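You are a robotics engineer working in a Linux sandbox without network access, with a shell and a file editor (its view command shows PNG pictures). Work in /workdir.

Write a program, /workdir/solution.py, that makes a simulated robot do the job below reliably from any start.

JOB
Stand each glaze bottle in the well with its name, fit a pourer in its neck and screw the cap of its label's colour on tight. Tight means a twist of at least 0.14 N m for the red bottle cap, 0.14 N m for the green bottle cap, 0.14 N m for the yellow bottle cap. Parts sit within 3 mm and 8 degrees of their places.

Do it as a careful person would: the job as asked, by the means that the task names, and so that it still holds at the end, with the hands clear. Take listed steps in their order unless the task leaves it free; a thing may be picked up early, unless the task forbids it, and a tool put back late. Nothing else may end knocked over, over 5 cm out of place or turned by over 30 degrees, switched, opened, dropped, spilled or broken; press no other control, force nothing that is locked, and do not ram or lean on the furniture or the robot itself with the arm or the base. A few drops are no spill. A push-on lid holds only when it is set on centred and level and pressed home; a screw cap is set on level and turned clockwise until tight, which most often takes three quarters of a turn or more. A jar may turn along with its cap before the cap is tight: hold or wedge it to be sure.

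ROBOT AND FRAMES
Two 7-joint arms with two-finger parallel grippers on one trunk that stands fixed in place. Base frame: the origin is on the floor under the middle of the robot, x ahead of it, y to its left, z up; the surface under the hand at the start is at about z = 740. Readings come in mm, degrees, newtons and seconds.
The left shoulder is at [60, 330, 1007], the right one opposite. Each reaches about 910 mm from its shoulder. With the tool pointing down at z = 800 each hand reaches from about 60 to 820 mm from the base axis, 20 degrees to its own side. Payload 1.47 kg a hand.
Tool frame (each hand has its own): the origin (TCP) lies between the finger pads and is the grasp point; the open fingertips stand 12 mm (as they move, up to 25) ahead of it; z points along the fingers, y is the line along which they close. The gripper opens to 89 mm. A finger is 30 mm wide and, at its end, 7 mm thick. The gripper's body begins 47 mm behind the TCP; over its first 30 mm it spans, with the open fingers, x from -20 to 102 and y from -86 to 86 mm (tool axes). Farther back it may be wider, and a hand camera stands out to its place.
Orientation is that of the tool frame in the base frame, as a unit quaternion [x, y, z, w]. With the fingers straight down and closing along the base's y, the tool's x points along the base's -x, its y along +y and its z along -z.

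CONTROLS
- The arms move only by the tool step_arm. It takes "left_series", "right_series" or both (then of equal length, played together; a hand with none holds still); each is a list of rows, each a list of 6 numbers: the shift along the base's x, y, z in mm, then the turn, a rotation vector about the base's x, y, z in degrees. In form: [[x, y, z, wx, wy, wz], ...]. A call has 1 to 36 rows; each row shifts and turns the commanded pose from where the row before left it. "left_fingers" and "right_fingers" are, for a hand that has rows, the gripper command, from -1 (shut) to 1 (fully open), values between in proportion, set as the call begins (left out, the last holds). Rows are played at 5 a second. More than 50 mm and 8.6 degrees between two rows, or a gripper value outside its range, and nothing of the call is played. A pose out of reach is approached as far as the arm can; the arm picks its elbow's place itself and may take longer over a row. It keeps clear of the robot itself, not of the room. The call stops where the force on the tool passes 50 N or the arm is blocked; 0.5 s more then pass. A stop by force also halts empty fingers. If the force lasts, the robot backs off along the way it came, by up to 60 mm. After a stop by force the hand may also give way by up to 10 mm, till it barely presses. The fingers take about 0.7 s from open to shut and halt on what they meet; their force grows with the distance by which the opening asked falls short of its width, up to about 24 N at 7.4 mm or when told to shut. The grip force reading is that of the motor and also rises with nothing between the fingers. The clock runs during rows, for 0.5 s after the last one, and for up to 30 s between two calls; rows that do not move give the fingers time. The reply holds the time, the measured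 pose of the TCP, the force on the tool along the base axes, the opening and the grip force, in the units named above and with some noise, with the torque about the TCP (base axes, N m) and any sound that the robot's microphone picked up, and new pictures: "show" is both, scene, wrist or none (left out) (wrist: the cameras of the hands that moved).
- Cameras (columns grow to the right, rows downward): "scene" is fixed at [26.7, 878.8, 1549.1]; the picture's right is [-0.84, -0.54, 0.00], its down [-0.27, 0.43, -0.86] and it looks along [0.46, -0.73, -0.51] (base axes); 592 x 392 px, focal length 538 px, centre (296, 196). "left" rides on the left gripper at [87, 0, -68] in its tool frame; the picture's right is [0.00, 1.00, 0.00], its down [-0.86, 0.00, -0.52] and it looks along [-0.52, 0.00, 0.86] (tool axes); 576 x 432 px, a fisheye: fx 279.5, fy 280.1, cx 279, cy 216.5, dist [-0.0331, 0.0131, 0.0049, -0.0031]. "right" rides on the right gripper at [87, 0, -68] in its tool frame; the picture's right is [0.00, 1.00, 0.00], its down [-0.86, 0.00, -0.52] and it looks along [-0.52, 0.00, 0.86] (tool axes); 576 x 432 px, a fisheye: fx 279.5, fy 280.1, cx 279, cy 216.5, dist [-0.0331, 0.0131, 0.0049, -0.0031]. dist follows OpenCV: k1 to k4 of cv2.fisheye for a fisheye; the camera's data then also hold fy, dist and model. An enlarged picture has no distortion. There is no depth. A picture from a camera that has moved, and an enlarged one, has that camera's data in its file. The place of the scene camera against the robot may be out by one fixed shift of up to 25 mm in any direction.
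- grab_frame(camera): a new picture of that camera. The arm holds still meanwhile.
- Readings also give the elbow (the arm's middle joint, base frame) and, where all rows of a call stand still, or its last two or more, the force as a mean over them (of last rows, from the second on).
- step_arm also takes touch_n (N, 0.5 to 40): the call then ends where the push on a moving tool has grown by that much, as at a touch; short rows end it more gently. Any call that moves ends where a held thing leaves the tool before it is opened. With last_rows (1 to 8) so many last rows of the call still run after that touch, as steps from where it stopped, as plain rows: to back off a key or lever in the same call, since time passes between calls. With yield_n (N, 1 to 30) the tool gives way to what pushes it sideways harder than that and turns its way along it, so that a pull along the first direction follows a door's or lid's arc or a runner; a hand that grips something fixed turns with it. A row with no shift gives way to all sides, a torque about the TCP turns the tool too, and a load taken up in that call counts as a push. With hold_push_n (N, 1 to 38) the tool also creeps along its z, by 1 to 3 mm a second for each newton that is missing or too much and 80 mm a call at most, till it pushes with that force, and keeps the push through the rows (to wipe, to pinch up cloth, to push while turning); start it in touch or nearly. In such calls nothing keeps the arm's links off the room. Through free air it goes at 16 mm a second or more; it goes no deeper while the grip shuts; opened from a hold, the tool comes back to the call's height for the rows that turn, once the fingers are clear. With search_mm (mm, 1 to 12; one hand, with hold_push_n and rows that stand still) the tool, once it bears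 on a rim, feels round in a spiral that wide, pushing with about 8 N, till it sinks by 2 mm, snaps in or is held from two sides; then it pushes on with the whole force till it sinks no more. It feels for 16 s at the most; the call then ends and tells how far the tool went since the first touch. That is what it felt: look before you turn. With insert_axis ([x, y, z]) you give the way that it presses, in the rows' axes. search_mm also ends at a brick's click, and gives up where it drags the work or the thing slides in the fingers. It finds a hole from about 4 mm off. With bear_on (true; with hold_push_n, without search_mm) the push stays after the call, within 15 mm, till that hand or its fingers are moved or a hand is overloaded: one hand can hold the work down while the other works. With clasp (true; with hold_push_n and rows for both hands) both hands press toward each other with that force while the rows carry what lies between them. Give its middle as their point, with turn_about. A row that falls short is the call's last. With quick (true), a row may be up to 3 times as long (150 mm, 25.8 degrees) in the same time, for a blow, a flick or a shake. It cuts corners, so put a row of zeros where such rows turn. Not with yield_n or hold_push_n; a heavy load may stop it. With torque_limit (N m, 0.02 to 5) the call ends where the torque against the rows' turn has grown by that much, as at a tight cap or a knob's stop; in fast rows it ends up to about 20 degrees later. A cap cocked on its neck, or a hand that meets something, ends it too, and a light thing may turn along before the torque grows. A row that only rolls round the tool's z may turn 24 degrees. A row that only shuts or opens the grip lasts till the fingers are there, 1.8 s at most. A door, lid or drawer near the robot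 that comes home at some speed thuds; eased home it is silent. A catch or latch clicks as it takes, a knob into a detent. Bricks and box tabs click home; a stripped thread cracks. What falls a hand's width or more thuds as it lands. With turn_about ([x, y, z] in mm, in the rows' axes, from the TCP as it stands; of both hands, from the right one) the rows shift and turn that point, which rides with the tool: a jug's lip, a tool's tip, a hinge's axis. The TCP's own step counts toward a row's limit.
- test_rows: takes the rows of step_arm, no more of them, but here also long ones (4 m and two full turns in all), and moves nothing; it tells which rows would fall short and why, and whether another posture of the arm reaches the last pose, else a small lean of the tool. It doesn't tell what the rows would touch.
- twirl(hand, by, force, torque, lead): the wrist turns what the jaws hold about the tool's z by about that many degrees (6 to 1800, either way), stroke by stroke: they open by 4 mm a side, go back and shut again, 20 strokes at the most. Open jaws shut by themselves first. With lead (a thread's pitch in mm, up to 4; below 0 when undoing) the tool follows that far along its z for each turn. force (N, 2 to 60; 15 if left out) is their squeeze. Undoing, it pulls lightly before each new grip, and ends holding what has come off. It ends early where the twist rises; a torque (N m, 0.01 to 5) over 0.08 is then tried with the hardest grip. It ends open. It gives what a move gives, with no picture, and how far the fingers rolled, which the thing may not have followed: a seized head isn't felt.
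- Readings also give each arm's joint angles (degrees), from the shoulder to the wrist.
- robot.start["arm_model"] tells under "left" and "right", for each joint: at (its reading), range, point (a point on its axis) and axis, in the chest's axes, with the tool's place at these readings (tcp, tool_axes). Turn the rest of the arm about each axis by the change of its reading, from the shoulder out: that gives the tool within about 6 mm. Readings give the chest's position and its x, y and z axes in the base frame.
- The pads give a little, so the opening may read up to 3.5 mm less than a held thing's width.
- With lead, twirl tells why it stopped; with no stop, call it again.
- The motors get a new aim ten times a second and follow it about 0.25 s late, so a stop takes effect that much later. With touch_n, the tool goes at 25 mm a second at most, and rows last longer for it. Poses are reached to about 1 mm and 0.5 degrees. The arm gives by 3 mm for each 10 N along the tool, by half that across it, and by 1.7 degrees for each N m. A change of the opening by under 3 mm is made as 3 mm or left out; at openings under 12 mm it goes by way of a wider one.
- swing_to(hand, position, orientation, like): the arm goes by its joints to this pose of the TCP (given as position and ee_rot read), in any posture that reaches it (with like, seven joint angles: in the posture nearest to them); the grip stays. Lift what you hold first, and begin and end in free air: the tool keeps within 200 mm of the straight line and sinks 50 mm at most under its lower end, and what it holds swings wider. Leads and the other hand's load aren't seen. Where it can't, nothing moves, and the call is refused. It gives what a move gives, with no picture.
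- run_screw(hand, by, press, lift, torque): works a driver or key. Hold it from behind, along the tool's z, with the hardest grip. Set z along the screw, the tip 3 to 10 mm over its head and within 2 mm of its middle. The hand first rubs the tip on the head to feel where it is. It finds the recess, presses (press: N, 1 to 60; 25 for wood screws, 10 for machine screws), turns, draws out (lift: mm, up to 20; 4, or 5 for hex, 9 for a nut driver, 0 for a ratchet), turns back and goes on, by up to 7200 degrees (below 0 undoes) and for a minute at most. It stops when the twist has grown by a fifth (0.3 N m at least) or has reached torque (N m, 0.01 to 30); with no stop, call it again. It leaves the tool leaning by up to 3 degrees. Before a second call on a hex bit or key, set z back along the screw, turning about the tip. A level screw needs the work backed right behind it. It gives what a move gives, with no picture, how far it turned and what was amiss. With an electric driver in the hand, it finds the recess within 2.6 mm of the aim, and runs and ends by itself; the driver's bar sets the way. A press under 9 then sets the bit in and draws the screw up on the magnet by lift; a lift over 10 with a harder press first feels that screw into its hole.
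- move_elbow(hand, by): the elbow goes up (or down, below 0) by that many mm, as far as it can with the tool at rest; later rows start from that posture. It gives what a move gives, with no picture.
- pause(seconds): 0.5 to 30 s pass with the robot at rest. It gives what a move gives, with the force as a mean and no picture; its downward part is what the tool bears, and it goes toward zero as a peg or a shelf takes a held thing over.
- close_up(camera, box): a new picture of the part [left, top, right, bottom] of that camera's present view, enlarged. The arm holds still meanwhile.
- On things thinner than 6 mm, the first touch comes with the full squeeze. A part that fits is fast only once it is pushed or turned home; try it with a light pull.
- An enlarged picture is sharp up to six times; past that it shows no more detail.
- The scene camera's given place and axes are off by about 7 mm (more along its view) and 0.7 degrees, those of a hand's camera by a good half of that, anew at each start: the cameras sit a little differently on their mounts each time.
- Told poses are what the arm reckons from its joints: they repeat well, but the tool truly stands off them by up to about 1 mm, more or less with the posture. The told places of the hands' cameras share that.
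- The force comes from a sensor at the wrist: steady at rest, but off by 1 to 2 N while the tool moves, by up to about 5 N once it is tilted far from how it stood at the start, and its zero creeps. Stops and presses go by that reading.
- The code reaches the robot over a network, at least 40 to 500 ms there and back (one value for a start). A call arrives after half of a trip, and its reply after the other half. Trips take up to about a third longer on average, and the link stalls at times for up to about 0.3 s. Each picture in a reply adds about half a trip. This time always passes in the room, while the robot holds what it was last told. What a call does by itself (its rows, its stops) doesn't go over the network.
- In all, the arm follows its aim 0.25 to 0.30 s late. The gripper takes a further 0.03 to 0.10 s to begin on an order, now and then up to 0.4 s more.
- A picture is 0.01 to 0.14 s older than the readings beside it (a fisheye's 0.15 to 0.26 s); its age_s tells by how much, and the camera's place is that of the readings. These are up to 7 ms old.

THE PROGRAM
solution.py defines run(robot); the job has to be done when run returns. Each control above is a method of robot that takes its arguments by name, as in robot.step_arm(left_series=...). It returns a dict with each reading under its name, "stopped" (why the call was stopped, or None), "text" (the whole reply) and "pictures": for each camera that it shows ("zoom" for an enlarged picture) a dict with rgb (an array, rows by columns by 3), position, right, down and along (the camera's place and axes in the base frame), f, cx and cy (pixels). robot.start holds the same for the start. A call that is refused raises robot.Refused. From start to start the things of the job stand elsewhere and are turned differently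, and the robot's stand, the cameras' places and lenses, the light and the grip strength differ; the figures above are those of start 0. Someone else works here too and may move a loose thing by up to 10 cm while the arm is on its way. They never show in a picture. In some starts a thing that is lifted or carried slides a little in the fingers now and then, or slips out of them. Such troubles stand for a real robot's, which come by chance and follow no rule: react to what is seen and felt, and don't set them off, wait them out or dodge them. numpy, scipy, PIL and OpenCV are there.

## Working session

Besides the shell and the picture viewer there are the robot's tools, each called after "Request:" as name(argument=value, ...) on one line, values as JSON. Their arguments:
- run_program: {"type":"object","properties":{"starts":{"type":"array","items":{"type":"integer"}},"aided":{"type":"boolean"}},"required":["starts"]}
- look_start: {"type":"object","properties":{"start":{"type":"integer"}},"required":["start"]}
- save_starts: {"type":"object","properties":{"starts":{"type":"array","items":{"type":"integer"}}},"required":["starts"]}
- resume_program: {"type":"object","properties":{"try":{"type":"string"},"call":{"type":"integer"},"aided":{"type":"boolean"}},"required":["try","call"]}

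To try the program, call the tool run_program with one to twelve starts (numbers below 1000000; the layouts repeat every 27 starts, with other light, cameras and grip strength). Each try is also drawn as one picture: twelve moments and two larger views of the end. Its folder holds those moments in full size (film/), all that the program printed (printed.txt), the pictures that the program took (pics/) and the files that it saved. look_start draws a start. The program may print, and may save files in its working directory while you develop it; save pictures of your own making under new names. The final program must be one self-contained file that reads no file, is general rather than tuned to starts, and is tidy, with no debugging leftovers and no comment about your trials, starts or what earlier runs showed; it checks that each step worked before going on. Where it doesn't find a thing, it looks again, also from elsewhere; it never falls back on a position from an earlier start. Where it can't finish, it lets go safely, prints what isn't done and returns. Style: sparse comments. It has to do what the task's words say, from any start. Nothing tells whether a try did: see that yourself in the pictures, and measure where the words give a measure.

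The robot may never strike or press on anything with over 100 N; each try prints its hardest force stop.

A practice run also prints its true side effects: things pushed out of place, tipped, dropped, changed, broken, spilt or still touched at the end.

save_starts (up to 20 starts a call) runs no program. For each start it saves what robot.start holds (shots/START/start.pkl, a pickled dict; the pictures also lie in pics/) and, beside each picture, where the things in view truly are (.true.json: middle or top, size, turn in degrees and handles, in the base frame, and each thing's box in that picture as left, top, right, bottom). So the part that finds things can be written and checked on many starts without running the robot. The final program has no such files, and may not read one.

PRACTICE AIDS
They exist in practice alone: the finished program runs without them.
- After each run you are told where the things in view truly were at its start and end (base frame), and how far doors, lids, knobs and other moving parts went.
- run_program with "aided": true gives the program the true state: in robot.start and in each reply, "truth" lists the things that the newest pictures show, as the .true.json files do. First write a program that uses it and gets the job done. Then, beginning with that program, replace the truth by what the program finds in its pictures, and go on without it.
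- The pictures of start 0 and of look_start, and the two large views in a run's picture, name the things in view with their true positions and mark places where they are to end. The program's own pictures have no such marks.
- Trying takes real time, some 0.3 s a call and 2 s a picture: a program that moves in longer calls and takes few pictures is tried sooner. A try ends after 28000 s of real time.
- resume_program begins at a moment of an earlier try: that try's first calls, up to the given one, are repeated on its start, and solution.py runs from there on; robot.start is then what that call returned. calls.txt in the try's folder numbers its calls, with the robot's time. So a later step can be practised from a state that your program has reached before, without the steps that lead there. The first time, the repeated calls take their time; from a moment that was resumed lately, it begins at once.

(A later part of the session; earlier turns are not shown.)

```bash
cd /workdir && cat src/50_hand.py
```

```text
# ---------------------------------------------------------------- the room and the hands

LEAST_MARGIN = -6.0   # a way may fall short of the room it should keep by this much


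class Setback(Exception):
    """A step did not work; it may be tried again."""


class Refusal(Setback):
    """The robot did not take an order, and nothing moved."""


@dataclass
class Room:
    rack: np.ndarray = None
    wells: dict = field(default_factory=dict)
    wall: float = None
    leaflet: np.ndarray = None
    parts: list = field(default_factory=list)
    lost: list = field(default_factory=list)

    def known(self, kind, colour=None):
        return [part for part in self.parts if part.kind is kind and part.colour == colour]

    def lacks(self, kind, colour):
        if kind is POURER:
            return sum(part.kind is POURER for part in self.parts) < len(COLOURS)
        return not self.known(kind, colour)

    def neighbours(self, part, within):
        """The loose parts that near to it, the nearest first."""
        gaps = {other: length((other.middle - part.middle)[:2]) for other in self.parts
                if other is not part and not other.seated}
        return [other for other in sorted(gaps, key=gaps.get) if gaps[other] < within]

    def lose(self, part):
        if part in self.parts:
            self.parts.remove(part)
            self.lost.append(part)

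    def loose_layer(self, without=()):
        """The layer over the table in which a loose part may turn up if somebody moves it."""
        tops = [part.kind.height for part in self.parts + self.lost if not part.seated and part not in without]
        return Solid(pose((700, 0, TABLE)), 520, 1500, 0, -1000, max(tops, default=0.0))

    def solids(self, without=()):
        solids = [Solid(pose((700, 0, TABLE)), 520, 1500, 0, -100, -8)]
        if self.rack is not None:
            solids.append(Solid(self.rack, *RACK_HALF, 0, -RACK_HEIGHT, 0))
            solids.append(Solid(self.rack, 12, RACK_HALF[1] + 26, 0, -RACK_HEIGHT, 6 - RACK_HEIGHT))
        if self.wall is not None:
            # Wall, pier, sill, window and its handle: x from, x to, how far out of the wall, z from, z to.
            for near, far, out, low, high in ((-900, 600, 0, -100, 250), (-15, 600, 0, 0, 1200),
                                              (-900, 35, 50, 205, 255), (-900, 0, -72, 0, 1200),
                                              (-510, -440, -25, 535, 700)):
                middle = pose(((near + far) / 2, out - self.wall - 200, 0))
                solids.append(Solid(self.rack @ middle, (far - near) / 2, 200, 0, low, high))
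        if self.leaflet is not None:
            solids.append(Solid(self.leaflet @ pose(rotation=turn(y=30)) @ pose((40, 0, 0)), 42, 211, 0, -60, 306))
            solids.append(Solid(self.leaflet @ pose((160, 0, 0)), 35, 211, 0, 0, 200))
            solids.append(Solid(self.leaflet @ pose((400, 0, 0)), 200, 1500, 0, 0, 1200))
        for part in self.parts:
            if part not in without:
                solids += part.solids()
        return solids


def loaded_hand(part, held):
    bulk = np.array(part.kind.bulk, float)
    return np.r_[hand_balls(part.width), np.c_[place(held, bulk[:, :3]), bulk[:, 3]]]


class Hand:
    """One arm with its gripper and camera. It works while the other one is parked."""

    def __init__(self, robot, name, room):
        self.robot, self.name, self.room = robot, name, room
        self.reading = robot.start
        self.linkage = Linkage(robot.start, name)
        picture = robot.start["pictures"][name]
        self.mount = self.told_mount = np.linalg.inv(self.tool) @ camera_pose(picture)
        self.first_view = View(picture, self.tool, self.mount)
        self.parking = self.joints
        self.steady = False
        self.other = self.rack = self.part = self.held = self.firm_width = None

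    def read(self, key):
        return np.array(self.reading[f"{self.name}_{key}"])

    @property
    def tool(self):
        return tool_pose(self.reading, self.name)

    @property
    def joints(self):
        return self.read("joint angles")

    @property
    def width(self):
        return float(self.read("width"))

    def outward(self, point):
        return bearing(np.asarray(point)[:2] - self.linkage.shoulder[:2])

    def call(self, control, **arguments):
        try:
            self.reading = getattr(self.robot, control)(**arguments)
        except self.robot.Refused as refusal:
            raise Refusal(refusal) from refusal
        self.steady = control == "pause"
        if self.part:
            self.part.frame = self.tool @ self.held
            if self.width < 3:
                part, self.part = self.part, None
                for upset in [part, *self.room.neighbours(part, 1.3 * part.kind.height)]:
                    self.room.lose(upset)
                raise Setback(f"the {part} left the fingers")
        return self.reading["stopped"]

    def look(self, point, radius):
        """An enlarged picture of what lies within the radius around the point."""
        if not self.steady:
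            self.call("pause", seconds=0.5)
        seen = local(self.tool @ self.mount, point)
        size = np.array(self.first_view.rgb.shape[1::-1])
        half = int(np.clip(self.first_view.focal[0] * np.arctan(radius / length(seen)), 48, 170))
        middle = np.clip(self.first_view.pixels(seen), half, size - half).astype(int)
        reply = self.robot.close_up(camera=self.name, box=np.r_[middle - half, middle + half].tolist())
        picture = reply["pictures"]["zoom"]
        # The camera's axes are told to more places than the tool's quaternion.
        tool = pose(self.tool[:3, 3], camera_pose(picture)[:3, :3] @ self.told_mount[:3, :3].T)
        return View(picture, tool, self.mount, self.width)

    def look_at(self, part):
        return self.look(place(part.frame, 0.62 * part.kind.height * UP), 0.4 * part.kind.height + 24)

    def rows(self, rows, **options):
        return self.call("step_arm", **{self.name + "_series": np.asarray(rows).tolist()}, **options)

    def move(self, goal, step=20.0, **options):
        """Goes straight to the pose; returns why it stopped, if it did."""
        way = change(self.tool, goal)
        count = int(np.clip(np.ceil(max(length(way[:3]) / step, length(way[3:]) / 6)), 1, 36))
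        return self.rows([way / count] * count, **options)

    def go(self, goal, **options):
        stopped = self.move(goal, **options)
        if stopped:
            self.call("pause", seconds=0.5)
            raise Setback(stopped)

    def align(self, goal, point=(0, 0, 0)):
        """Trims the tool's place till this point of its frame is where the goal has it."""
        for _ in range(4):
            miss = place(goal, point) - place(self.tool, point)
            if length(miss * (1, 1, 0.5)) < 0.5 or self.move(shifted(self.tool, miss), touch_n=8):
                break

    def grip(self, width):
        self.rows(np.zeros((2, 6)), **{self.name + "_fingers": float(np.clip(width / 44.5 - 1, -1, 1))})

    def twirl(self, by, torque):
        """Turns the cap between the fingers along its thread; returns why that stopped, if it did."""
        for _ in range(3):
            if self.call("twirl", hand=self.name, by=by, torque=torque, lead=THREAD_PITCH * by / abs(by)):
                break
        note("twirl", self.reading["stopped"], self.reading["fingers rolled"])
        return self.reading["stopped"] or ""

    def obstacles(self, without=()):
        gripper = np.array(balls([0], (-35, 35), (-20, -75), 52) + balls([0], [0], (-140, -210), 62)
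                           + [(85, 0, -90, 32)])
        centres, radii = self.other.linkage.shape(self.other.parking[None], gripper)
        other_arm = [Solid(pose(centre), 0, 0, radius, -radius, radius) for centre, radius in zip(centres[0], radii)]
        columns = [Solid(pose(hand.linkage.shoulder), 0, 0, 110, -400, top)
                   for hand, top in ((self, -90), (self.other, 60))]
        return self.room.solids(without) + other_arm + columns

    def clearance(self, joints, shape, solids):
        """The room that each posture leaves beyond the least that is safe."""
        centres, radii = self.linkage.shape(joints, shape)
        return np.min(distance(solids, centres) - 1.12 * radii - 1.5, 1)

    def margins(self, tools, width, solids):
        """The postures for the tool poses, and their clearance."""
        joints, reached = self.linkage.solve(tools)
        return joints, np.where(reached, self.clearance(joints, hand_balls(width), solids), -np.inf)

    def path_margin(self, path, shape, solids):
        """By how much a way through these postures keeps more room than it should."""
        centres, radii = self.linkage.shape(path, shape)
        margin = np.inf
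        for solid in solids:
            gaps = solid.distance(centres) - radii
            wanted = np.minimum(*(gaps[end] - 2 + 0.05 * length(centres - centres[end]) for end in (0, -1)))
            margin = min(margin, np.min(gaps - np.minimum(wanted, 18.0)))
        return margin

    def line_margin(self, joints, stops, shape, solids):
        """The same for straight lines through the poses, begun in this posture."""
        path, reached = self.linkage.follow(
            joints, [between(a, b, share) for a, b in zip(stops, stops[1:])
                     for share in np.linspace(0, 1, 2 + int(length(change(a, b)) / 12))])
        if reached.mean() < 0.9 or not reached[-1]:
            return -np.inf
        return min(self.path_margin(path, shape, solids), *self.clearance(path[-1:], shape, solids))

    def raised(self, tool, height):
        """The pose lifted to the height and drawn in as far as reach demands."""
        inward = unit((self.linkage.shoulder - tool[:3, 3]) * (1, 1, 0))
        poses = [shifted(tool, max(height - tool[2, 3], 0) * UP + by * inward) for by in range(0, 330, 10)]
        return poses[self.linkage.solve(poses)[1].argmax()]

    def detours(self, goal):
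        """Postures by way of which the arm might swing to the pose, the plainest first."""
        def postures(height):
            tools = [self.raised(tool, height) for tool in (self.tool, *middles, goal)]
            return self.linkage.follow(self.joints, tools[:1] * 3)[0][-1], *self.linkage.solve(tools)[0]

        yield []
        middles = [self.rest_pose(25, 900, away) for away in (300, 440)]
        for lifted, first, near, far, last in map(postures, np.arange(min(self.tool[2, 3], goal[2, 3]) + 40, 1260, 50)):
            yield from ([first], [last], [first, last], [lifted, last], [near], [far],
                        [first, near, last], [lifted, far, last])
        for lifted, *_, last in map(postures, (TABLE + 260, TABLE + 190)):
            for swivel, reach, *wrist in itertools.product((True, False), repeat=5):
                yield [lifted, np.where([swivel, reach, swivel, reach, *wrist], last, lifted), last]

    def ways(self, goal, joints):
        """Those of the detours that leave the empty hand enough room."""
        solids, shape = [*self.obstacles(), self.room.loose_layer()], hand_balls(self.width)
        best, margin = None, LEAST_MARGIN
        for count, postures in enumerate(self.detours(goal)):
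            stops = [self.joints, *postures, joints]
            legs = [np.linspace(a, b, 6 + int(np.max(np.abs(b - a) * (1, 1, 1, 1, 1, 1, 0.25))))
                    for a, b in zip(stops, stops[1:])]
            room = self.path_margin(np.concatenate(legs), shape, solids)
            if room > margin:
                best, margin = stops[1:], room
            if best and margin >= -0.07 * count:
                note("way", count, round(margin))
                yield np.array(best)
                best, margin = None, LEAST_MARGIN

    def travel(self, goal):
        """Swings the empty hand to the pose."""
        (joints,), (margin,) = self.margins([goal], self.width, self.obstacles())
        for postures in itertools.islice(self.ways(goal, joints), 3 if margin > LEAST_MARGIN else 0):
            with suppress(Refusal):
                for tool, posture in zip([*self.linkage.chain(postures)[2][:-1], goal], postures):
                    if self.call("swing_to", hand=self.name, position=tool[:3, 3].tolist(), like=posture.tolist(),
                                 orientation=Rotation.from_matrix(tool[:3, :3]).as_quat().tolist()):
                        raise Setback(self.reading["stopped"])
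                return
        raise Setback(f"the {self.name} hand has no free way to {goal[:3, 3].round()}")

    def route(self, start, goal, onward, part, held):
        """The poses through which straight lines take a held part to the goal, so that it can go onward."""
        solids, shape = self.obstacles([part]), loaded_hand(part, held)
        joints = self.joints if self.part else self.linkage.solve([start])[0][0]
        clear = TABLE + self.room.loose_layer([part]).top + 20 + length(held[:3, 3])
        lifted = self.raised(start, start[2, 3] + 60)
        best, margin = None, LEAST_MARGIN
        for extra, (ahead, detour) in itertools.product((0, 40, 80, 130), ((0, 0), (90, 0), (0, 120))):
            height = max(lifted[2, 3], goal[2, 3], clear) + extra
            first, last = self.raised(start, height), self.raised(goal, height)
            first = shifted(first, ahead * unit((last - first)[:3, 3]))
            middle = between(first, last, 0.5)
            middle = shifted(middle, detour * unit((self.linkage.shoulder - middle[:3, 3]) * (1, 1, 0)))
            stops = [start, lifted, first, *[middle] * bool(detour), last, goal]
            room = self.line_margin(joints, [*stops, onward], shape, solids)
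            if room > margin:
                best, margin = stops[1:], room
            if margin >= 0:
                break
        return best

    def rest_pose(self, inward=5, height=1080.0, away=300.0):
        heading = self.linkage.sense * inward
        position = self.linkage.shoulder * (1, 1, 0) + turn(z=heading) @ (away, 0, height)
        return pose(position, pointing(heading))

    def park(self):
        if length(change(self.tool, self.rest_pose())) > 10:
            with suppress(Setback):
                self.travel(self.rest_pose())
        self.parking = self.joints

    def overlook(self, point, height):
        """Holds the camera that high over the point, looking about straight down."""
        away = length(point[:2] - self.linkage.shoulder[:2])
        goals = []
        for short, aside, tilt in itertools.product((0, 50, -60, 100, -120, 160, 220, 300), (0, 5, 10, 16, 24), (25, 42)):
            rotation = pointing(self.outward(point) + self.linkage.sense * aside, tilt)
            eye = self.linkage.shoulder * (1, 1, 0) + max(away - short, 370) * unit(rotation[:, 0] * (1, 1, 0))
            goals.append(pose(eye + (TABLE + height) * UP - rotation @ self.mount[:3, 3], rotation))
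        self.other.park()
        free = self.margins(goals, OPEN, self.obstacles())[1] > 10
        if not free.any():
            raise Setback(f"the {self.name} hand has no room over {point.round()}")
        self.travel(goals[free.argmax()])
        if self.width < OPEN - 5:
            self.grip(OPEN)

    def calibrate(self):
        """Finds the camera's true mount, and the rack as this arm reckons it, from views of the rack."""
        def arrange(state):
            for view in views:
                view.frame = view.tool @ self.told_mount @ nudge(state[:6])
            return self.room.rack @ nudge(state[6:])

        middle = self.room.rack[:3, 3]
        heading = self.outward(middle)
        away = min(length((middle - self.linkage.shoulder)[:2]), 660)
        self.other.park()
        views = []
        for height in (205, 235):
            for roll, tilt, short, aside in ((-125, 0, 0, 0), (0, 5, 0, -70), (0, 42, 40, 0),
                                             (0, 12, 0, 70), (125, 0, 0, 0)):
                position = self.linkage.shoulder * (1, 1, 0) + turn(z=heading) @ (away - short, aside, TABLE + height)
                with suppress(Setback):
                    self.travel(pose(position, pointing(heading - self.linkage.sense * roll, tilt)))
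                    views.append(self.look(middle, 140))
            rack, share = fit(views, rack_outline, arrange, (5, 5, 5, 0.6, 0.6, 0.6, 9, 9, 0.3, 0.1, 0.1, 1),
                              (10, 8, 5, 3, 2, 1.5, 1.5))
            note("calib", self.name, len(views), round(share, 2), rack[:3, 3], rotvec(rack[:3, :3]))
            if share > 0.6 and len(views) > 3:
                self.mount, self.rack = np.linalg.inv(views[0].tool) @ views[0].frame, rack
                KEEP[self.name] = (self.mount, self.rack)
                self.room.rack = levelled(rack, TABLE + RACK_HEIGHT)
                self.room.wells = max([self.room.wells] + [read_wells(view, rack) for view in views], key=len)
                return
```

```bash
cd /workdir && cat src/10_geometry.py src/70_handler.py
```

```text
"""Stand the glaze bottles in their wells, fit the pourers and screw the caps on."""
import itertools
from contextlib import suppress
from dataclasses import dataclass, field

import cv2
import numpy as np
from scipy import ndimage
from scipy.spatial.transform import Rotation

# Lengths in mm, angles in degrees; a pose is a 4 x 4 matrix in the base frame.
TABLE, OPEN = 740.0, 89.0
UP = np.array([0.0, 0.0, 1.0])
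COLOURS = ("red", "green", "yellow")
FLAVOUR = {"red": "cherry", "green": "apple", "yellow": "chilli"}
RACK_HALF, RACK_HEIGHT = (50.0, 125.0), 46.0
WELL_HALF, WELL_DEPTH, WELL_PLACES = 23.6, 34.0, (80.0, 0.0, -80.0)
LEAFLET_HALF = 210.0
THREAD_PITCH = 3.0


# ---------------------------------------------------------------- geometry

def pose(position=(0, 0, 0), rotation=np.eye(3)):
    matrix = np.eye(4)
    matrix[:3, :3], matrix[:3, 3] = rotation, position
    return matrix


def turn(x=0.0, y=0.0, z=0.0):
    return Rotation.from_rotvec([x, y, z], degrees=True).as_matrix()


def rotvec(rotation):
    return Rotation.from_matrix(rotation).as_rotvec(degrees=True)


def nudge(step):
    return pose(step[:3], turn(*step[3:]))


def shifted(matrix, by):
    return pose(by) @ matrix


def change(start, end):
    """The shift and turn, in base axes, that lead from one pose to the other."""
    return np.r_[(end - start)[:3, 3], rotvec(end[:3, :3] @ start[:3, :3].T)]


def between(start, end, share):
    step = share * change(start, end)
    return pose(start[:3, 3] + step[:3], turn(*step[3:]) @ start[:3, :3])


def place(matrix, points):
    return np.asarray(points) @ matrix[:3, :3].T + matrix[:3, 3]


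def local(matrix, points):
    return (np.asarray(points) - matrix[:3, 3]) @ matrix[:3, :3]


def length(vectors):
    return np.linalg.norm(vectors, axis=-1)


def unit(vectors):
    return vectors / (length(vectors)[..., None] + 1e-12)


def wrap(angle, period=360.0):
    return (angle + period / 2) % period - period / 2


def bearing(vector):
    return np.degrees(np.arctan2(vector[..., 1], vector[..., 0]))


def lean(matrix):
    return np.degrees(np.arccos(np.clip(matrix[2, 2], -1, 1)))


def levelled(matrix, height):
    return pose((*matrix[:2, 3], height), turn(z=bearing(matrix[:3, 0])))


def pointing(heading, tilt=0.0):
    """Fingers down, camera toward the heading, fingertips then swung that way by the tilt."""
    return turn(z=heading) @ turn(x=180) @ turn(y=tilt)


def from_above(tools):
    """Which tool poses point downward and close along a level line."""
    return (tools[:, 2, 2] < -0.47) & (np.abs(tools[:, 2, 1]) < 0.2)


@dataclass
class Solid:
    """A prism on its frame's z axis: a rectangle of half sizes x, y, widened by a radius."""
    frame: np.ndarray
    x: float
    y: float
    radius: float
    bottom: float
    top: float

    def distance(self, points):
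        p = local(self.frame, points)
        side = self._outside(np.abs(p[..., 0]) - self.x, np.abs(p[..., 1]) - self.y) - self.radius
        return self._outside(side, np.maximum(self.bottom - p[..., 2], p[..., 2] - self.top))

    @staticmethod
    def _outside(a, b):
        return np.hypot(np.maximum(a, 0), np.maximum(b, 0)) + np.minimum(np.maximum(a, b), 0)


def distance(solids, points):
    nearest = np.full(np.shape(points)[:-1], 1e3)
    for solid in solids:
        nearest = np.minimum(nearest, solid.distance(points))
    return nearest


def in_sight(points, eye, solids):
    steps = np.minimum(np.geomspace(3, 300, 48), length(eye - points)[:, None])
    return distance(solids, points[:, None] + unit(eye - points)[:, None] * steps[..., None]).min(1) > -0.4


def balls(xs, ys, zs, radius):
    return [(*centre, radius) for centre in itertools.product(xs, ys, zs)]


def fingertip(width):
    """How far the fingertips stand ahead of the TCP at this opening."""
    return np.sqrt(55.0 ** 2 - (width / 2 - 9) ** 2) - 30.0


def hand_balls(width):
    """The gripper and wrist as balls (x, y, z, radius) in the tool frame."""
    a, tip = width / 2, fingertip(width)
    both = np.array([-1.0, 1.0])
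    return np.array(
        balls((-12, -6, 0, 6, 12), both * (a + 3.5), tip - np.array([3.5, 10, 19, 29, 39]), 3.7)
        + balls((-4, 4), both * (a + 9), tip - np.array([15, 25, 35]), 6)
        + balls((-8, 8), both * (a + 11), [tip - 47], 8)
        + balls((-7, 7), both * (a + 20), [tip - 55], 8)
        + balls((-7, 7), both * (a + 29), [tip - 63], 8)
        + balls([0], both * (48 + 0.36 * width), [-41 - 0.32 * width], 9)
        + balls([0], both * (48 + 0.2 * width), [-58 - 0.25 * width], 9)
        + balls((-8, 15), (-37, -12, 12, 37), [-65], 17)
        + balls((-10, 13), (-32, -11, 11, 32), [-90], 22)
        + balls((-13, 13), (-27, 0, 27), (-115, -140), 25)
        + balls([-47], (-9, 9), (-95, -113), 16)
        + balls([0], both * 46, [-170], 12)
        + balls([0], [0], (-172, -205, -245, -280), 44)
        + [(90, 0, -86, 22), (60, 0, -110, 12)])


class Linkage:
    """Kinematics and rough shape of one arm."""

    def __init__(self, start, name):
        model = start["arm_model"][name]
        chest = pose(start["chest position"], np.transpose(start["chest axes"]))
        self.rest = np.array(model["at"])
        self.limits = np.array(model["range"]) + (6, -6)
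        self.points = place(chest, model["point"])
        self.axes = unit(np.array(model["axis"]) @ chest[:3, :3].T)
        self.tool = chest @ pose(model["tcp"], turn(*rotvec(np.transpose(model["tool_axes"]))))
        self.shoulder = self.points[0]
        self.sense = np.sign(self.axes[0, 2])
        self.swivel = -15.0 if name == "right" else 0.0   # leans the elbow away from the wall

    def chain(self, joints):
        """Points and axes of all joints, and the tool pose, for rows of joint angles."""
        frame = np.tile(np.eye(4), (len(joints), 1, 1))
        points, axes = [], []
        for point, axis, angle in zip(self.points, self.axes, (joints - self.rest).T):
            points.append(frame[:, :3, :3] @ point + frame[:, :3, 3])
            axes.append(frame[:, :3, :3] @ axis)
            step = np.tile(np.eye(4), (len(joints), 1, 1))
            step[:, :3, :3] = Rotation.from_rotvec(np.outer(angle, axis), degrees=True).as_matrix()
            step[:, :3, 3] = point - step[:, :3, :3] @ point
            frame = frame @ step
        return np.stack(points, 1), np.stack(axes, 1), frame @ self.tool

    def misses(self, joints, goals):
        """What is left of the way to the tool poses, how each joint changes that, and which are reached."""
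        points, axes, tool = self.chain(joints)
        twist = np.cross(tool[:, :3, :3], goals[:, :3, :3], axis=1).sum(2) / 2
        miss = np.c_[(goals - tool)[:, :3, 3] / 5, np.degrees(twist)]
        sweep = np.cross(axes, tool[:, None, :3, 3] - points) * np.pi / 180 / 5
        stretch = length(points[:, 4] - self.shoulder)
        return miss, np.concatenate([sweep, axes], 2), (length(miss) < 0.2) & (stretch < 642) & (stretch > 230)

    def advance(self, joints, goals, pull=np.zeros(7)):
        """The joint angles one step nearer to the tool poses and, by the pull, to the favoured posture."""
        miss, jacobian, _ = self.misses(joints, goals)
        normal = jacobian @ jacobian.transpose(0, 2, 1) + np.diag(pull + 0.004)
        drive = (jacobian @ miss[..., None])[..., 0] + pull * (np.eye(7)[2] * self.swivel - joints)
        step = np.linalg.solve(normal, drive[..., None])[..., 0]
        step *= 25 / np.maximum(np.abs(step).max(1, keepdims=True), 25)
        return np.clip(joints + step, *self.limits.T)

    def solve(self, goals):
        """Elbow-up joint angles for the tool poses, and which of them are reached."""
        goals = np.asarray(goals)
        azimuth = bearing(goals[:, :3, 3] - 200 * goals[:, :3, 2] - self.shoulder)
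        joints = np.tile([0.0, 15.0, self.swivel, 105.0, 0.0, 55.0, 0.0], (len(goals), 1))
        joints[:, 0] = self.sense * azimuth - 0.7 * self.swivel
        joints[:, 6] = self.sense * wrap(azimuth - bearing(goals[:, :3, 1]) - 90)
        for count in range(23):
            joints = self.advance(joints, goals, np.array([0, 0, 1, 0, 0.1, 0, 0]) * 0.05 * 0.64 ** count)
        return joints, self.misses(joints, goals)[2]

    def follow(self, joints, goals):
        """The same for one pose after the other, as rows are played: with the least change of the joints."""
        path = [joints[None]]
        for goal in goals:
            path.append(self.advance(self.advance(path[-1], goal[None]), goal[None]))
        path = np.concatenate(path[1:])
        return path, self.misses(path, np.asarray(goals))[2]

    def shape(self, joints, hand):
        """Centres of the arm's and the hand's balls for rows of joint angles, and their radii."""
        points, axes, tool = self.chain(joints)
        shoulder, elbow, wrist = points[:, 0], points[:, 3], points[:, 4]
        forearm = axes[:, 4] * np.sum((elbow - wrist) * axes[:, 4], 1, keepdims=True)
        inner, outer, flank = self.sense * axes[:, 1], -self.sense * axes[:, 3], self.sense * axes[:, 5]
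        arm = [(shoulder + 80 * inner, 54), (elbow, 54), (elbow + 80 * outer, 50),
               (wrist + 0.92 * forearm + 10 * outer, 56), (wrist + 0.76 * forearm, 48),
               (wrist + 0.6 * forearm, 46), (wrist + 0.45 * forearm - 20 * flank, 44),
               (wrist + 0.3 * forearm - 60 * flank, 40), (wrist + 0.15 * forearm - 75 * flank, 42),
               (wrist - 72 * flank, 48), (wrist, 48), (wrist + 45 * flank, 48)]
        held = hand[:, :3] @ tool[:, :3, :3].transpose(0, 2, 1) + tool[:, None, :3, 3]
        centres = np.concatenate([np.stack([centre for centre, _ in arm], 1), held], 1)
        return centres, np.r_[[radius for _, radius in arm], hand[:, 3]]


# ---------------------------------------------------------------- taking and placing

@dataclass
class Grasp:
    cost: float
    hand: Hand
    hold: np.ndarray
    opening: float
    delivery: tuple = None


def run_up(kind, tools):
    """The way from a seat to where the held part waits; a small part waits aside, not to hide the neck."""
    aside = 0 if kind is BOTTLE else 70 - 25 * tools[..., 2, :1]
    return (kind.entry + 40) * UP - aside * np.cross(UP, tools[..., :3, 1])


def hover(kind, home, gap=27.0):
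    return shifted(home, (kind.entry + gap) * UP)


class Handler:
    """Takes parts and puts them in their places."""

    def __init__(self, hands, room, scout):
        self.hands, self.room, self.scout = hands, room, scout
        self.tried = []

    @staticmethod
    def costs(hand, part, tools, spare, without=(), back=None):
        """How awkward each tool pose at the part is, with the way back from it; infinite if it cannot be had."""
        solids = hand.obstacles([part, *without])
        back = -part.kind.run_in * tools[:, :3, 2] if back is None else back
        costs = 0.5 * np.array([180 - lean(tool) for tool in tools])
        least = np.full(len(tools), np.inf)
        for share in (0.0, 1.0, 0.5, 0.25):
            left = np.flatnonzero(least > 0)
            if len(left):
                goals = tools[left].copy()
                goals[:, :3, 3] += share * back[left]
                joints, margins = hand.margins(goals, part.width + spare, solids)
                least[left] = np.minimum(least[left], margins)
                straight_wrist = np.maximum(35 - joints[:, 5], 0)   # it makes the elbow swing out
                costs[left] += np.abs(joints[:, 4:]) @ (0.02, 0, 0.01) + 0.15 * straight_wrist
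        return np.where(least > 0, costs + 3 * np.maximum(10 - least, 0), np.inf)

    def grasps(self, part, holds, without=()):
        """The ways to take the part, the easiest first; what was tried before counts as harder."""
        tools, grasps = part.frame @ holds, []
        repeats = sum(np.linalg.norm((tools - tool) * (60, 60, 60, 1), axis=(1, 2)) < 40 for tool in self.tried)
        for hand, (spare, extra) in itertools.product(self.hands, ((22, 0), (10, 12))):
            if hand.rack is not None:
                costs = self.costs(hand, part, tools, spare, without) + extra + 15 * repeats
                grasps += [Grasp(costs[k], hand, holds[k], part.width + spare) for k in np.flatnonzero(costs < np.inf)]
        return sorted(grasps, key=lambda grasp: grasp.cost)

    def placings(self, hand, part, held, seat, without):
        """The turns of the seat that the hand can serve, with their costs."""
        seats = seat @ np.array(part.spins())
        seats = seats[from_above(seats @ np.linalg.inv(held))]
        tools = seats @ np.linalg.inv(held)
        costs = np.maximum(self.costs(hand, part, tools, 14, without),
                           self.costs(hand, part, tools, 14, without, run_up(part.kind, tools)))
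        return [(costs[k], seats[k]) for k in np.argsort(costs) if np.isfinite(costs[k])]

    def delivery(self, hand, start, part, held, placings):
        """The first of the placings to which there is a way, and that way; None if there is none."""
        for _, seat in placings[:3]:
            home = seat @ np.linalg.inv(held)
            stops = hand.route(start, shifted(home, run_up(part.kind, home)), hover(part.kind, home), part, held)
            if stops:
                return seat, stops
        return None

    def choose_grasp(self, part, grasps, seat, without=()):
        """The easiest of the grasps in which the part can also be put on the seat, or None."""
        def total(option):
            return option[0].cost + option[1][0][0]

        placings, options = {}, []
        for grasp in grasps:
            if len(options) >= 12 and grasp.cost > min(map(total, options)) / 2:
                break
            key = (grasp.hand.name, *grasp.hold[2].round(2))
            if key not in placings:
                placings[key] = self.placings(grasp.hand, part, np.linalg.inv(grasp.hold), seat, without)
            if placings[key]:
                options.append((grasp, placings[key]))
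        for grasp, ends in sorted(options, key=total)[:12]:
            grasp.delivery = self.delivery(grasp.hand, part.frame @ grasp.hold, part, np.linalg.inv(grasp.hold), ends)
            if grasp.delivery:
                note("grasp", part, part.frame[:2, 3], grasp.hand.name, round(grasp.cost), round(ends[0][0]), "tilt", round(180 - lean(grasp.hold)), "open", grasp.opening)
                return grasp
        return None

    def free_spots(self, part):
        """Places around the rack, in easy reach and with room for the part, the nearest first."""
        points = place(self.room.rack, mesh((-220, -260), (1, 241), 20.0, -RACK_HEIGHT).reshape(-1, 3))
        cramped = [Solid(pose(hand.linkage.shoulder), 0, 0, 320, -400, 0) for hand in self.hands]
        room = distance(self.room.solids([part])[1:] + cramped, points + 10 * UP)
        spots = []
        for point in points[np.argsort(length(points - part.middle) - 8 * np.minimum(room, 150))]:
            if len(spots) < 4 and all(length(point - spot) > 120 for spot in spots):
                spots.append(point)
        return spots

    def close_in(self, part, grasp):
        """Brings the open fingers around the part, looking at it on the way."""
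        def aim(share):
            return part.frame @ grasp.hold @ pose(-share * part.kind.run_in * UP)

        hand, views = grasp.hand, []
        self.tried.append(aim(0))
        hand.other.park()
        hand.travel(aim(1))
        try:
            hand.grip(grasp.opening)
            for share in (1.0, 0.55, 0.0):
                if views:
                    hand.go(aim(share), touch_n=6)
                views.append(hand.look_at(part))
                self.scout.locate(part, views)
            hand.align(aim(0))
        except Setback:
            hand.move(aim(1))
            if part.seated:
                self.scout.inspect(hand, part, hand.look_at(part))
            else:
                self.room.lose(part)
            raise

    def take(self, part, grasp):
        hand = grasp.hand
        self.close_in(part, grasp)
        hand.grip(0)
        if abs(hand.width - part.width) > 3.5:
            self.let_go(hand, part)
            self.room.lose(part)
            raise Setback(f"the fingers missed the {part}")
        # The fingers centre and square the part; what is off in their own plane stays.
        error = change(np.eye(4), np.linalg.inv(hand.tool) @ part.frame @ grasp.hold)
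        hand.part, hand.held = part, nudge(error * (1, 0, 1, 0, 1, 0)) @ np.linalg.inv(grasp.hold)
        hand.firm_width = hand.width

    def carry(self, hand, seat, planned, without=()):
        """Takes the held part over the seat; returns the turn in which it is to sit there."""
        part = hand.part
        placings = self.placings(hand, part, hand.held, seat, without)
        delivery = self.delivery(hand, hand.tool, part, hand.held, placings) or planned
        if not delivery:
            raise Setback(f"there is no free way for the {part}")
        end, stops = delivery
        hand.go(stops[0], step=15)
        slide = max(self.scout.measure_slide(hand), 0)
        for stop in stops[1:]:
            stop = shifted(stop, slide * UP)
            if length(change(hand.tool, stop)) > 3:
                hand.go(stop)
        self.scout.measure_slide(hand)
        return np.linalg.inv(seat) @ end

    def lower(self, hand, seat):
        """Lowers the held part onto its seat, and feels for the way in if it bears on the rim."""
        def short(by=4.5):
            return part.frame[2, 3] > seat[2, 3] + by

        part = hand.part
        home = seat @ np.linalg.inv(hand.held)
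        above = hover(part.kind, home, 5)
        hand.go(hover(part.kind, home))
        if not hand.move(above, touch_n=8):
            hand.align(above, hand.held[:3, 3])
            hand.move(shifted(hand.tool, (home[2, 3] - 8 - hand.tool[2, 3]) * UP), step=2.5, touch_n=10)
        note("lower", part, change(seat, part.frame)[:3])
        if short():
            self.scout.measure_slide(hand)
        if short() and not short(part.kind.entry + 18):
            hand.rows(np.zeros((2, 6)), hold_push_n=12, search_mm=3, insert_axis=[0, 0, -1])
            self.scout.measure_slide(hand)
            note("searched", part, change(seat, part.frame)[:3])
        if short():
            hand.move(hover(part.kind, home, 55))
            raise Setback(f"the {part} does not go in")

    def let_go(self, hand, part):
        """Opens the fingers and draws them back; returns a close view of the part."""
        hand.part = None
        hand.grip(max(hand.width, part.width) + 14)
        view = hand.look_at(part)
        hand.go(hand.tool @ pose(-part.kind.run_in * UP))
        return view

    def put(self, grasp, seat, measure_seat, without):
        hand, part = grasp.hand, grasp.hand.part
        spin = self.carry(hand, seat, grasp.delivery, without)
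        seat = measure_seat(hand) @ spin
        self.lower(hand, seat)
        part.frame = seat
        self.scout.inspect(hand, part, self.let_go(hand, part))
        if length(part.middle - seat[:3, 3] - part.kind.height / 2 * UP) > 3 or lean(part.frame) > 6:
            raise Setback(f"the {part} does not sit right")
        part.seated = True

    def lay(self, hand, spot, planned=None):
        """Lowers the held part till it bears, at the spot or else where it is, and lets go."""
        part = hand.part
        if spot is not None:
            spin = self.carry(hand, spot, planned)
            hand.go(shifted(spot @ spin @ np.linalg.inv(hand.held), 20 * UP))
        for level, step in ((TABLE + 25, 5), (TABLE - 15, 2)):
            if hand.move(shifted(hand.tool, (level - part.lowest) * UP), step=step, touch_n=5):
                break
        self.room.lose(part)
        self.let_go(hand, part)

    def spots(self, part):
        """Poses just over free spots of the table: upright, or else lying with room to be stood up next."""
        def poses(tilt, places):
            return [shifted(resting(kind, part.colour, *where, tilt).frame, 4 * UP) for where in places]

        kind, points = part.kind, self.free_spots(part)
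        yield from poses(0, [(point, 0) for point in points])
        places = list(itertools.product(points, range(0, 360, 30)))
        tools = np.array([pose(point + 30 * UP, pointing(heading + about, tilt))
                          for about, tilt in ((0, -40), (180, 50)) for point, heading in places])
        costs = [self.costs(hand, part, tools, 22) for hand in self.hands]
        costs = np.reshape(costs, (-1, len(places))).min(0)
        for tilt in kind.leans:
            if tilt < min(lean(part.frame) + 10, 180):
                yield from poses(tilt, [places[k] for k in np.argsort(costs)[:16] if costs[k] < np.inf])

    def set_down(self, hand):
        """Puts the held part on the table: on a free spot if there is no room right below it."""
        part = hand.part
        crowded = distance(self.room.solids([part])[1:], (*part.middle[:2], TABLE + 10)) < part.kind.width + 10
        for spot in itertools.chain(self.spots(part) if crowded else (), [None]):
            with suppress(Setback):
                self.lay(hand, spot)
            if not hand.part:
                break

    def shift(self, part):
        """Takes the part to a free spot and stands it up as far as it can; tells whether a hand could."""
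        grasps = self.grasps(part, part.waist_holds() if part.fallen else part.holds())
        for spot in self.spots(part):
            grasp = self.choose_grasp(part, grasps, spot)
            if grasp:
                note("RELAY", spot[:2, 3], round(lean(part.frame)), round(lean(spot)))
                self.take(part, grasp)
                self.lay(grasp.hand, spot, grasp.delivery)
                return True
        return False

    def bring(self, kind, colour, seat, measure_seat, without=()):
        """Takes such a part to the seat; if no one grasp serves, first shifts it or what hems it in."""
        for _ in range(6):
            parts = sorted(self.scout.find(kind, colour), key=lambda part: length(part.middle - seat[:3, 3]))
            for part in parts:
                grasp = not part.fallen and self.choose_grasp(part, self.grasps(part, part.holds()), seat, without)
                if grasp:
                    self.take(part, grasp)
                    self.put(grasp, seat, measure_seat, without)
                    return part
            if not any(map(self.shift, parts + self.room.neighbours(parts[0], 110))):
                break
        raise Setback(f"no hand can take the {parts[0]} to its place")
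```

```bash
cd /workdir && cat src/90_main.py src/60_scout.py; ps aux | grep mock | head
```

```text
# ---------------------------------------------------------------- the job

POURER_SEAT, CAP_REST, CAP_SEAT = 119.0, 122.5, 113.5   # heights of their feet over the bottle's
TWIST = 0.25   # N m, well over what counts as tight
SURVEYS, SETBACKS = 3, 8


class Job:
    def __init__(self, robot):
        self.room = Room()
        left, right = self.hands = [Hand(robot, name, self.room) for name in ("left", "right")]
        left.other, right.other = right, left
        self.scout = Scout(self.hands, self.room)
        self.handler = Handler(self.hands, self.room, self.scout)
        self.steps = {"stand it in its well": self.stand_bottle, "fit its pourer": self.fit_pourer,
                      "screw its cap on": self.screw_cap}
        self.tight, self.jammed = set(), set()

    def seated(self, kind, colour):
        return next((part for part in self.room.known(kind, colour) if part.seated), None)

    def to_do(self, colour):
        done = [bool(self.seated(kind, colour)) for kind in (BOTTLE, POURER)] + [colour in self.tight, False]
        return list(self.steps)[done.index(False):]

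    def well(self, rack, colour):
        return levelled(rack, rack[2, 3] - WELL_DEPTH) @ pose((0, self.room.wells[colour], 0))

    def stand_bottle(self, colour):
        def measure_seat(hand):
            view = hand.look(seat[:3, 3] + WELL_DEPTH * UP, 130)
            rack, share = fit([view], rack_outline, lambda state: hand.rack @ nudge(state),
                              (1, 1, 0.1, 0.01, 0.01, 0.3), (2.5, 1.5), self.room.solids())
            note("rack", round(share, 2), change(self.well(hand.rack, colour), self.well(rack, colour)))
            return self.well(rack if share > 0.5 else hand.rack, colour)

        seat = self.well(self.room.rack, colour)
        self.handler.bring(BOTTLE, colour, seat, measure_seat)

    def fit_pourer(self, colour):
        def measure_seat(hand):
            return shifted(self.scout.sight(hand, bottle, bottle.top), POURER_SEAT * UP)

        bottle = self.seated(BOTTLE, colour)
        bottle.frame = levelled(bottle.frame, self.room.rack[2, 3] - WELL_DEPTH)
        pourer = self.handler.bring(POURER, None, shifted(bottle.frame, POURER_SEAT * UP), measure_seat, [bottle])
        pourer.colour = colour

    def screw_cap(self, colour):
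        def measure_seat(hand):
            return levelled(self.scout.sight(hand, pourer, pourer.middle), floor + CAP_REST)

        stack = bottle, pourer = self.seated(BOTTLE, colour), self.seated(POURER, colour)
        cap, floor = self.seated(CAP, colour), bottle.frame[2, 3]
        if not cap:
            cap = self.handler.bring(CAP, colour, shifted(bottle.frame, CAP_REST * UP), measure_seat, stack)
        cap.frame = levelled(cap.frame, cap.frame[2, 3])
        grasps = self.handler.grasps(cap, cap.holds([0]), stack)
        if not grasps:
            raise Setback(f"no hand can turn the {cap}")
        hand = grasps[0].hand
        self.handler.close_in(cap, grasps[0])
        if colour in self.jammed:
            self.jammed.remove(colour)
            hand.twirl(-1200, 1.5 * TWIST)
            hand.move(shifted(hand.tool, -15 * UP), step=2.5, touch_n=3)
        stalled = "torque" in hand.twirl(1200, TWIST)
        cap.frame = levelled(cap.frame, floor + CAP_SEAT)
        self.scout.inspect(hand, cap, self.handler.let_go(hand, cap))
        if not stalled:
            raise Setback(f"the {cap} is not tight yet")
        if cap.frame[2, 3] > floor + CAP_SEAT + 3.5:
            self.jammed.add(colour)
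            raise Setback(f"the {cap} has jammed")
        self.tight.add(colour)

    def survey(self):
        for _ in range(SURVEYS):
            try:
                self.scout.survey()
                return True
            except Setback as setback:
                print(setback)
        return False

    def work(self):
        setbacks = dict.fromkeys(COLOURS[::-1], 0)
        while waiting := [colour for colour, count in setbacks.items() if self.to_do(colour) and count < SETBACKS]:
            colour = min(waiting, key=lambda colour: (-len(self.to_do(colour)), setbacks[colour]))
            try:
                note("STEP", self.to_do(colour)[0], colour)
                self.steps[self.to_do(colour)[0]](colour)
            except Setback as setback:
                print(f"{FLAVOUR[colour]}: {setback}")
                note("SETBACK", setback)
                setbacks[colour] += 1
                for hand in self.hands:
                    if hand.part:
                        self.handler.set_down(hand)

    def finish(self):
        for hand in self.hands:
            with suppress(Setback):
                hand.park()
        for colour in COLOURS:
            if self.to_do(colour):
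                print(f"Not done for the {FLAVOUR[colour]} bottle: {', '.join(self.to_do(colour))}.")


def run(robot):
    job = Job(robot)
    if job.survey():
        job.work()
    job.finish()


# ---------------------------------------------------------------- finding things

class Scout:
    """Keeps the room's map: the rack, what stands around it, and the parts."""

    def __init__(self, hands, room):
        self.left, self.right = self.hands = hands
        self.room = room
        self.grid_shifts = itertools.cycle([(0, 0, 0), (-70, 60, 0), (50, -70, 0)])

    def wide_views(self):
        yield self.right.first_view
        yield self.left.first_view
        for hand, inward in itertools.product((self.right, self.left), (5, 30)):
            with suppress(Setback):
                hand.other.park()
                hand.travel(hand.rest_pose(inward) @ pose(rotation=turn(y=50)))
                yield hand.look(place(hand.tool, 400 * UP), 400)

    def find_bench(self):
        room, views, best = self.room, [], 0.55
        for view in self.wide_views():
            views.append(view)
            rack, share = find_rack(view)
            if share > best:
                room.rack, best = levelled(rack, TABLE + RACK_HEIGHT), share
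            if room.rack is not None:
                room.wall = next(filter(None, (find_wall(seen, room.rack) for seen in views)), None)
            note("bench", round(share, 2), rack[:3, 3], room.wall)
            if best > 0.85 and room.wall:
                break
        if room.rack is None:
            raise Setback("the rack is not in sight")

    def survey(self):
        room, views = self.room, []
        for hand in self.hands:
            with suppress(Setback):
                hand.call("move_elbow", hand=hand.name, by=150)
        self.find_bench()
        self.left.park()
        for hand, spots in ((self.left, ((180, 160), (-60, 220))),
                            (self.right, ((-80, -40), (180, -40), (220, -280), (-50, -280)))):
            if hand.rack is None:
                hand.calibrate()
            for spot in spots:
                point = place(room.rack, (*spot, -RACK_HEIGHT))
                with suppress(Setback):
                    hand.overlook(point, 470)
                    if spot[0] > 0:
                        views.append(hand.look(point, 400))
                        room.leaflet = find_leaflet(views, room.rack)
                    self.scan(hand, point, 250)
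        KEEP["room"] = (room.rack, room.wells, room.wall, room.leaflet)
        if len(room.wells) < len(COLOURS):
            raise Setback("the names on the wells could not be read")
        for colour in COLOURS:
            with suppress(Setback):
                self.find(BOTTLE, colour)

    def scan(self, hand, centre, radius, thorough=False):
        """Notes the parts around the centre that are not known yet; if thorough, fallen ones as well."""
        room, view = self.room, hand.look(centre, radius)
        for kind, fallen in dict.fromkeys([(BOTTLE, False), (BOTTLE, thorough), (CAP, thorough), (POURER, thorough)]):
            for colour, point in sightings(view, kind, fallen, centre, radius)[:12]:
                solids = room.solids()
                if distance(solids, (*point[:2], TABLE + 8)) < 5 or not in_sight(point[None], view.eye, solids):
                    continue
                if kind is BOTTLE and not fallen:
                    near = spokes(24)[spokes(24) @ (view.eye - point) >= 0]
                    colour = nearest_tint(view, point + 19 * near - 26 * UP, GLAZE_TINT)
                leans = [0] * (kind is not BOTTLE or not fallen) + [*kind.leans] * (fallen and room.lacks(kind, colour))
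                part = self.identify(hand, kind, colour, point, leans) if leans else None
                if part:
                    twins = [twin for twin in room.known(kind, colour) if colour and not twin.seated]
                    room.parts = [other for other in room.parts if other not in twins] + [part]

    def identify(self, hand, kind, colour, point, leans):
        """Such a part as a close view shows it at the point, in one of the leans; None if it does not."""
        def evidence(part):
            share = part.fit_resting([view], solids, 4.0 if kind is BOTTLE and not part.fallen else 6.0)
            return (share - 0.5) * len(part.outline(local(part.frame, view.eye)))

        view, solids = hand.look(point, max(kind.width, kind.mark * any(leans)) + 20), self.room.solids()
        headings = {0: range(0, 90, 18) if kind is BOTTLE else [0], 180: [0]}
        part = max((resting(kind, colour, point, heading, tilt) for tilt in leans
                    for heading in headings.get(tilt, range(0, 360, 20))), key=evidence)
        share = part.fit_resting([view], solids, 3.0)
        note("confirm", part, part.middle, round(bearing(part.frame[:3, 0])), "lean", round(lean(part.frame)), round(share, 2))
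        ends_unseen = kind is CAP and abs(unit(view.eye - part.middle) @ part.frame[:3, 2]) < 0.22
        return part if share > 0.5 and not ends_unseen else None

    def lookouts(self, near):
        if near is not None:
            for offset in ((0, 0), (-100, 100), (-100, -100), (110, 30)):
                yield np.array([*(near[:2] + offset), TABLE])
        shift = next(self.grid_shifts)
        for y, x in itertools.product((-320, -130, 60, 250), (-130, 50, 230)):
            yield place(self.room.rack, np.add((x, y, -RACK_HEIGHT), shift))

    def search(self, kind, colour, near=None):
        """Looks around till such a part is no longer missing."""
        for point in self.lookouts(near):
            if not self.room.lacks(kind, colour):
                break
            hand = min(self.hands, key=lambda hand: length(point - hand.linkage.shoulder))
            with suppress(Setback):
                hand.overlook(point, 400)
                self.scan(hand, point, 220, thorough=True)

    def find(self, kind, colour=None):
        """The loose parts of this kind and colour; first looks for whatever is missing."""
        room = self.room
        while room.lost:
            self.search(room.lost[0].kind, room.lost[0].colour, room.lost[0].middle)
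            room.lost.pop(0)
        if not room.known(kind, colour):
            self.search(kind, colour)
        if not room.known(kind, colour):
            raise Setback(f"no {Part(kind, colour, None)} is in sight")
        return room.known(kind, colour)

    def locate(self, part, views):
        """Measures a resting part anew; the last view has to show that it is still there."""
        was, solids = part.frame, self.room.solids([part])
        share = part.fit_resting(views[-1:], solids)
        if share < 0.38:
            note("locate", part, round(share, 2), part.frame[:3, 3], change(was, part.frame)[[0, 1, 5]])
            part.frame = was
            raise Setback(f"the {part} is not where it was")
        part.fit_resting(views, solids, 2.5)
        note("locate", part, round(share, 2), part.frame[:3, 3], change(was, part.frame)[[0, 1, 5]])
        return part.frame

    def sight(self, hand, part, point):
        """The pose of a seated part, from a close view of that point on it."""
        view = hand.look(point, 25)
        try:
            return self.locate(part, [view])
        except Setback:
            self.inspect(hand, part, view)
            return levelled(part.frame, part.frame[2, 3])

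    def measure_slide(self, hand):
        """Measures how far the held part has slid down in the fingers since it was last seen."""
        part, view = hand.part, hand.look_at(hand.part)
        kind, solids, expected = part.kind, self.room.solids([part]), view.tool @ hand.held
        frame, best = expected, 0.0
        for start in [*np.arange(0, kind.height - kind.hold + kind.depth, 4.5), -4.5]:
            trial = Part(kind, part.colour, shifted(expected, -start * UP))
            share = trial.fit([view], solids, (0.1, 1, 4, 0, 0, 0), 3.5, turn(z=bearing(view.tool[:3, 0])))
            if share > max(best, 0.45) and trial.frame[2, 3] < expected[2, 3] + 7:
                frame, best = trial.frame, share
            if best > 0.75:
                break
        note("slide", part, round(best, 2), change(expected, frame)[:3] @ turn(z=bearing(view.tool[:3, 0])))
        KEEP.setdefault("holds", []).append((REC.n, kind.name, part.colour, hand.held))
        pinched_off = kind is POURER and hand.width < (hand.firm_width or 0) - 0.65
        if hand.firm_width and (pinched_off or not best):
            hand.firm_width = None
            raise Setback(f"the {part} has turned in the fingers")
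        hand.held = np.linalg.inv(view.tool) @ frame
        part.frame = hand.tool @ hand.held
        return expected[2, 3] - frame[2, 3]

    def inspect(self, hand, part, view):
        """Measures place and lean of a part that was put down, from that view and new ones."""
        expected, solids, start = part.frame, self.room.solids([part]), hand.tool
        for offset in ((0, 0, 0), (-25, 20, -25), (-25, -20, -25)):
            if any(offset):
                hand.go(start @ pose(offset))
            views = [view, view := hand.look_at(part)]
            part.frame = expected
            share = part.fit(views, solids, (2, 2, 3, 4, 4, 3 * (part.kind is BOTTLE)), 4.0)
            note("inspect", part, round(share, 2), change(expected, part.frame), part.middle)
            if share > 0.5:
                return
        part.frame = expected
        self.room.lose(part)
        raise Setback(f"the {part} is not where it was put")
agent     7299  0.0  0.0   4320  2668 ?        S    09:22   0:00 grep mock
```

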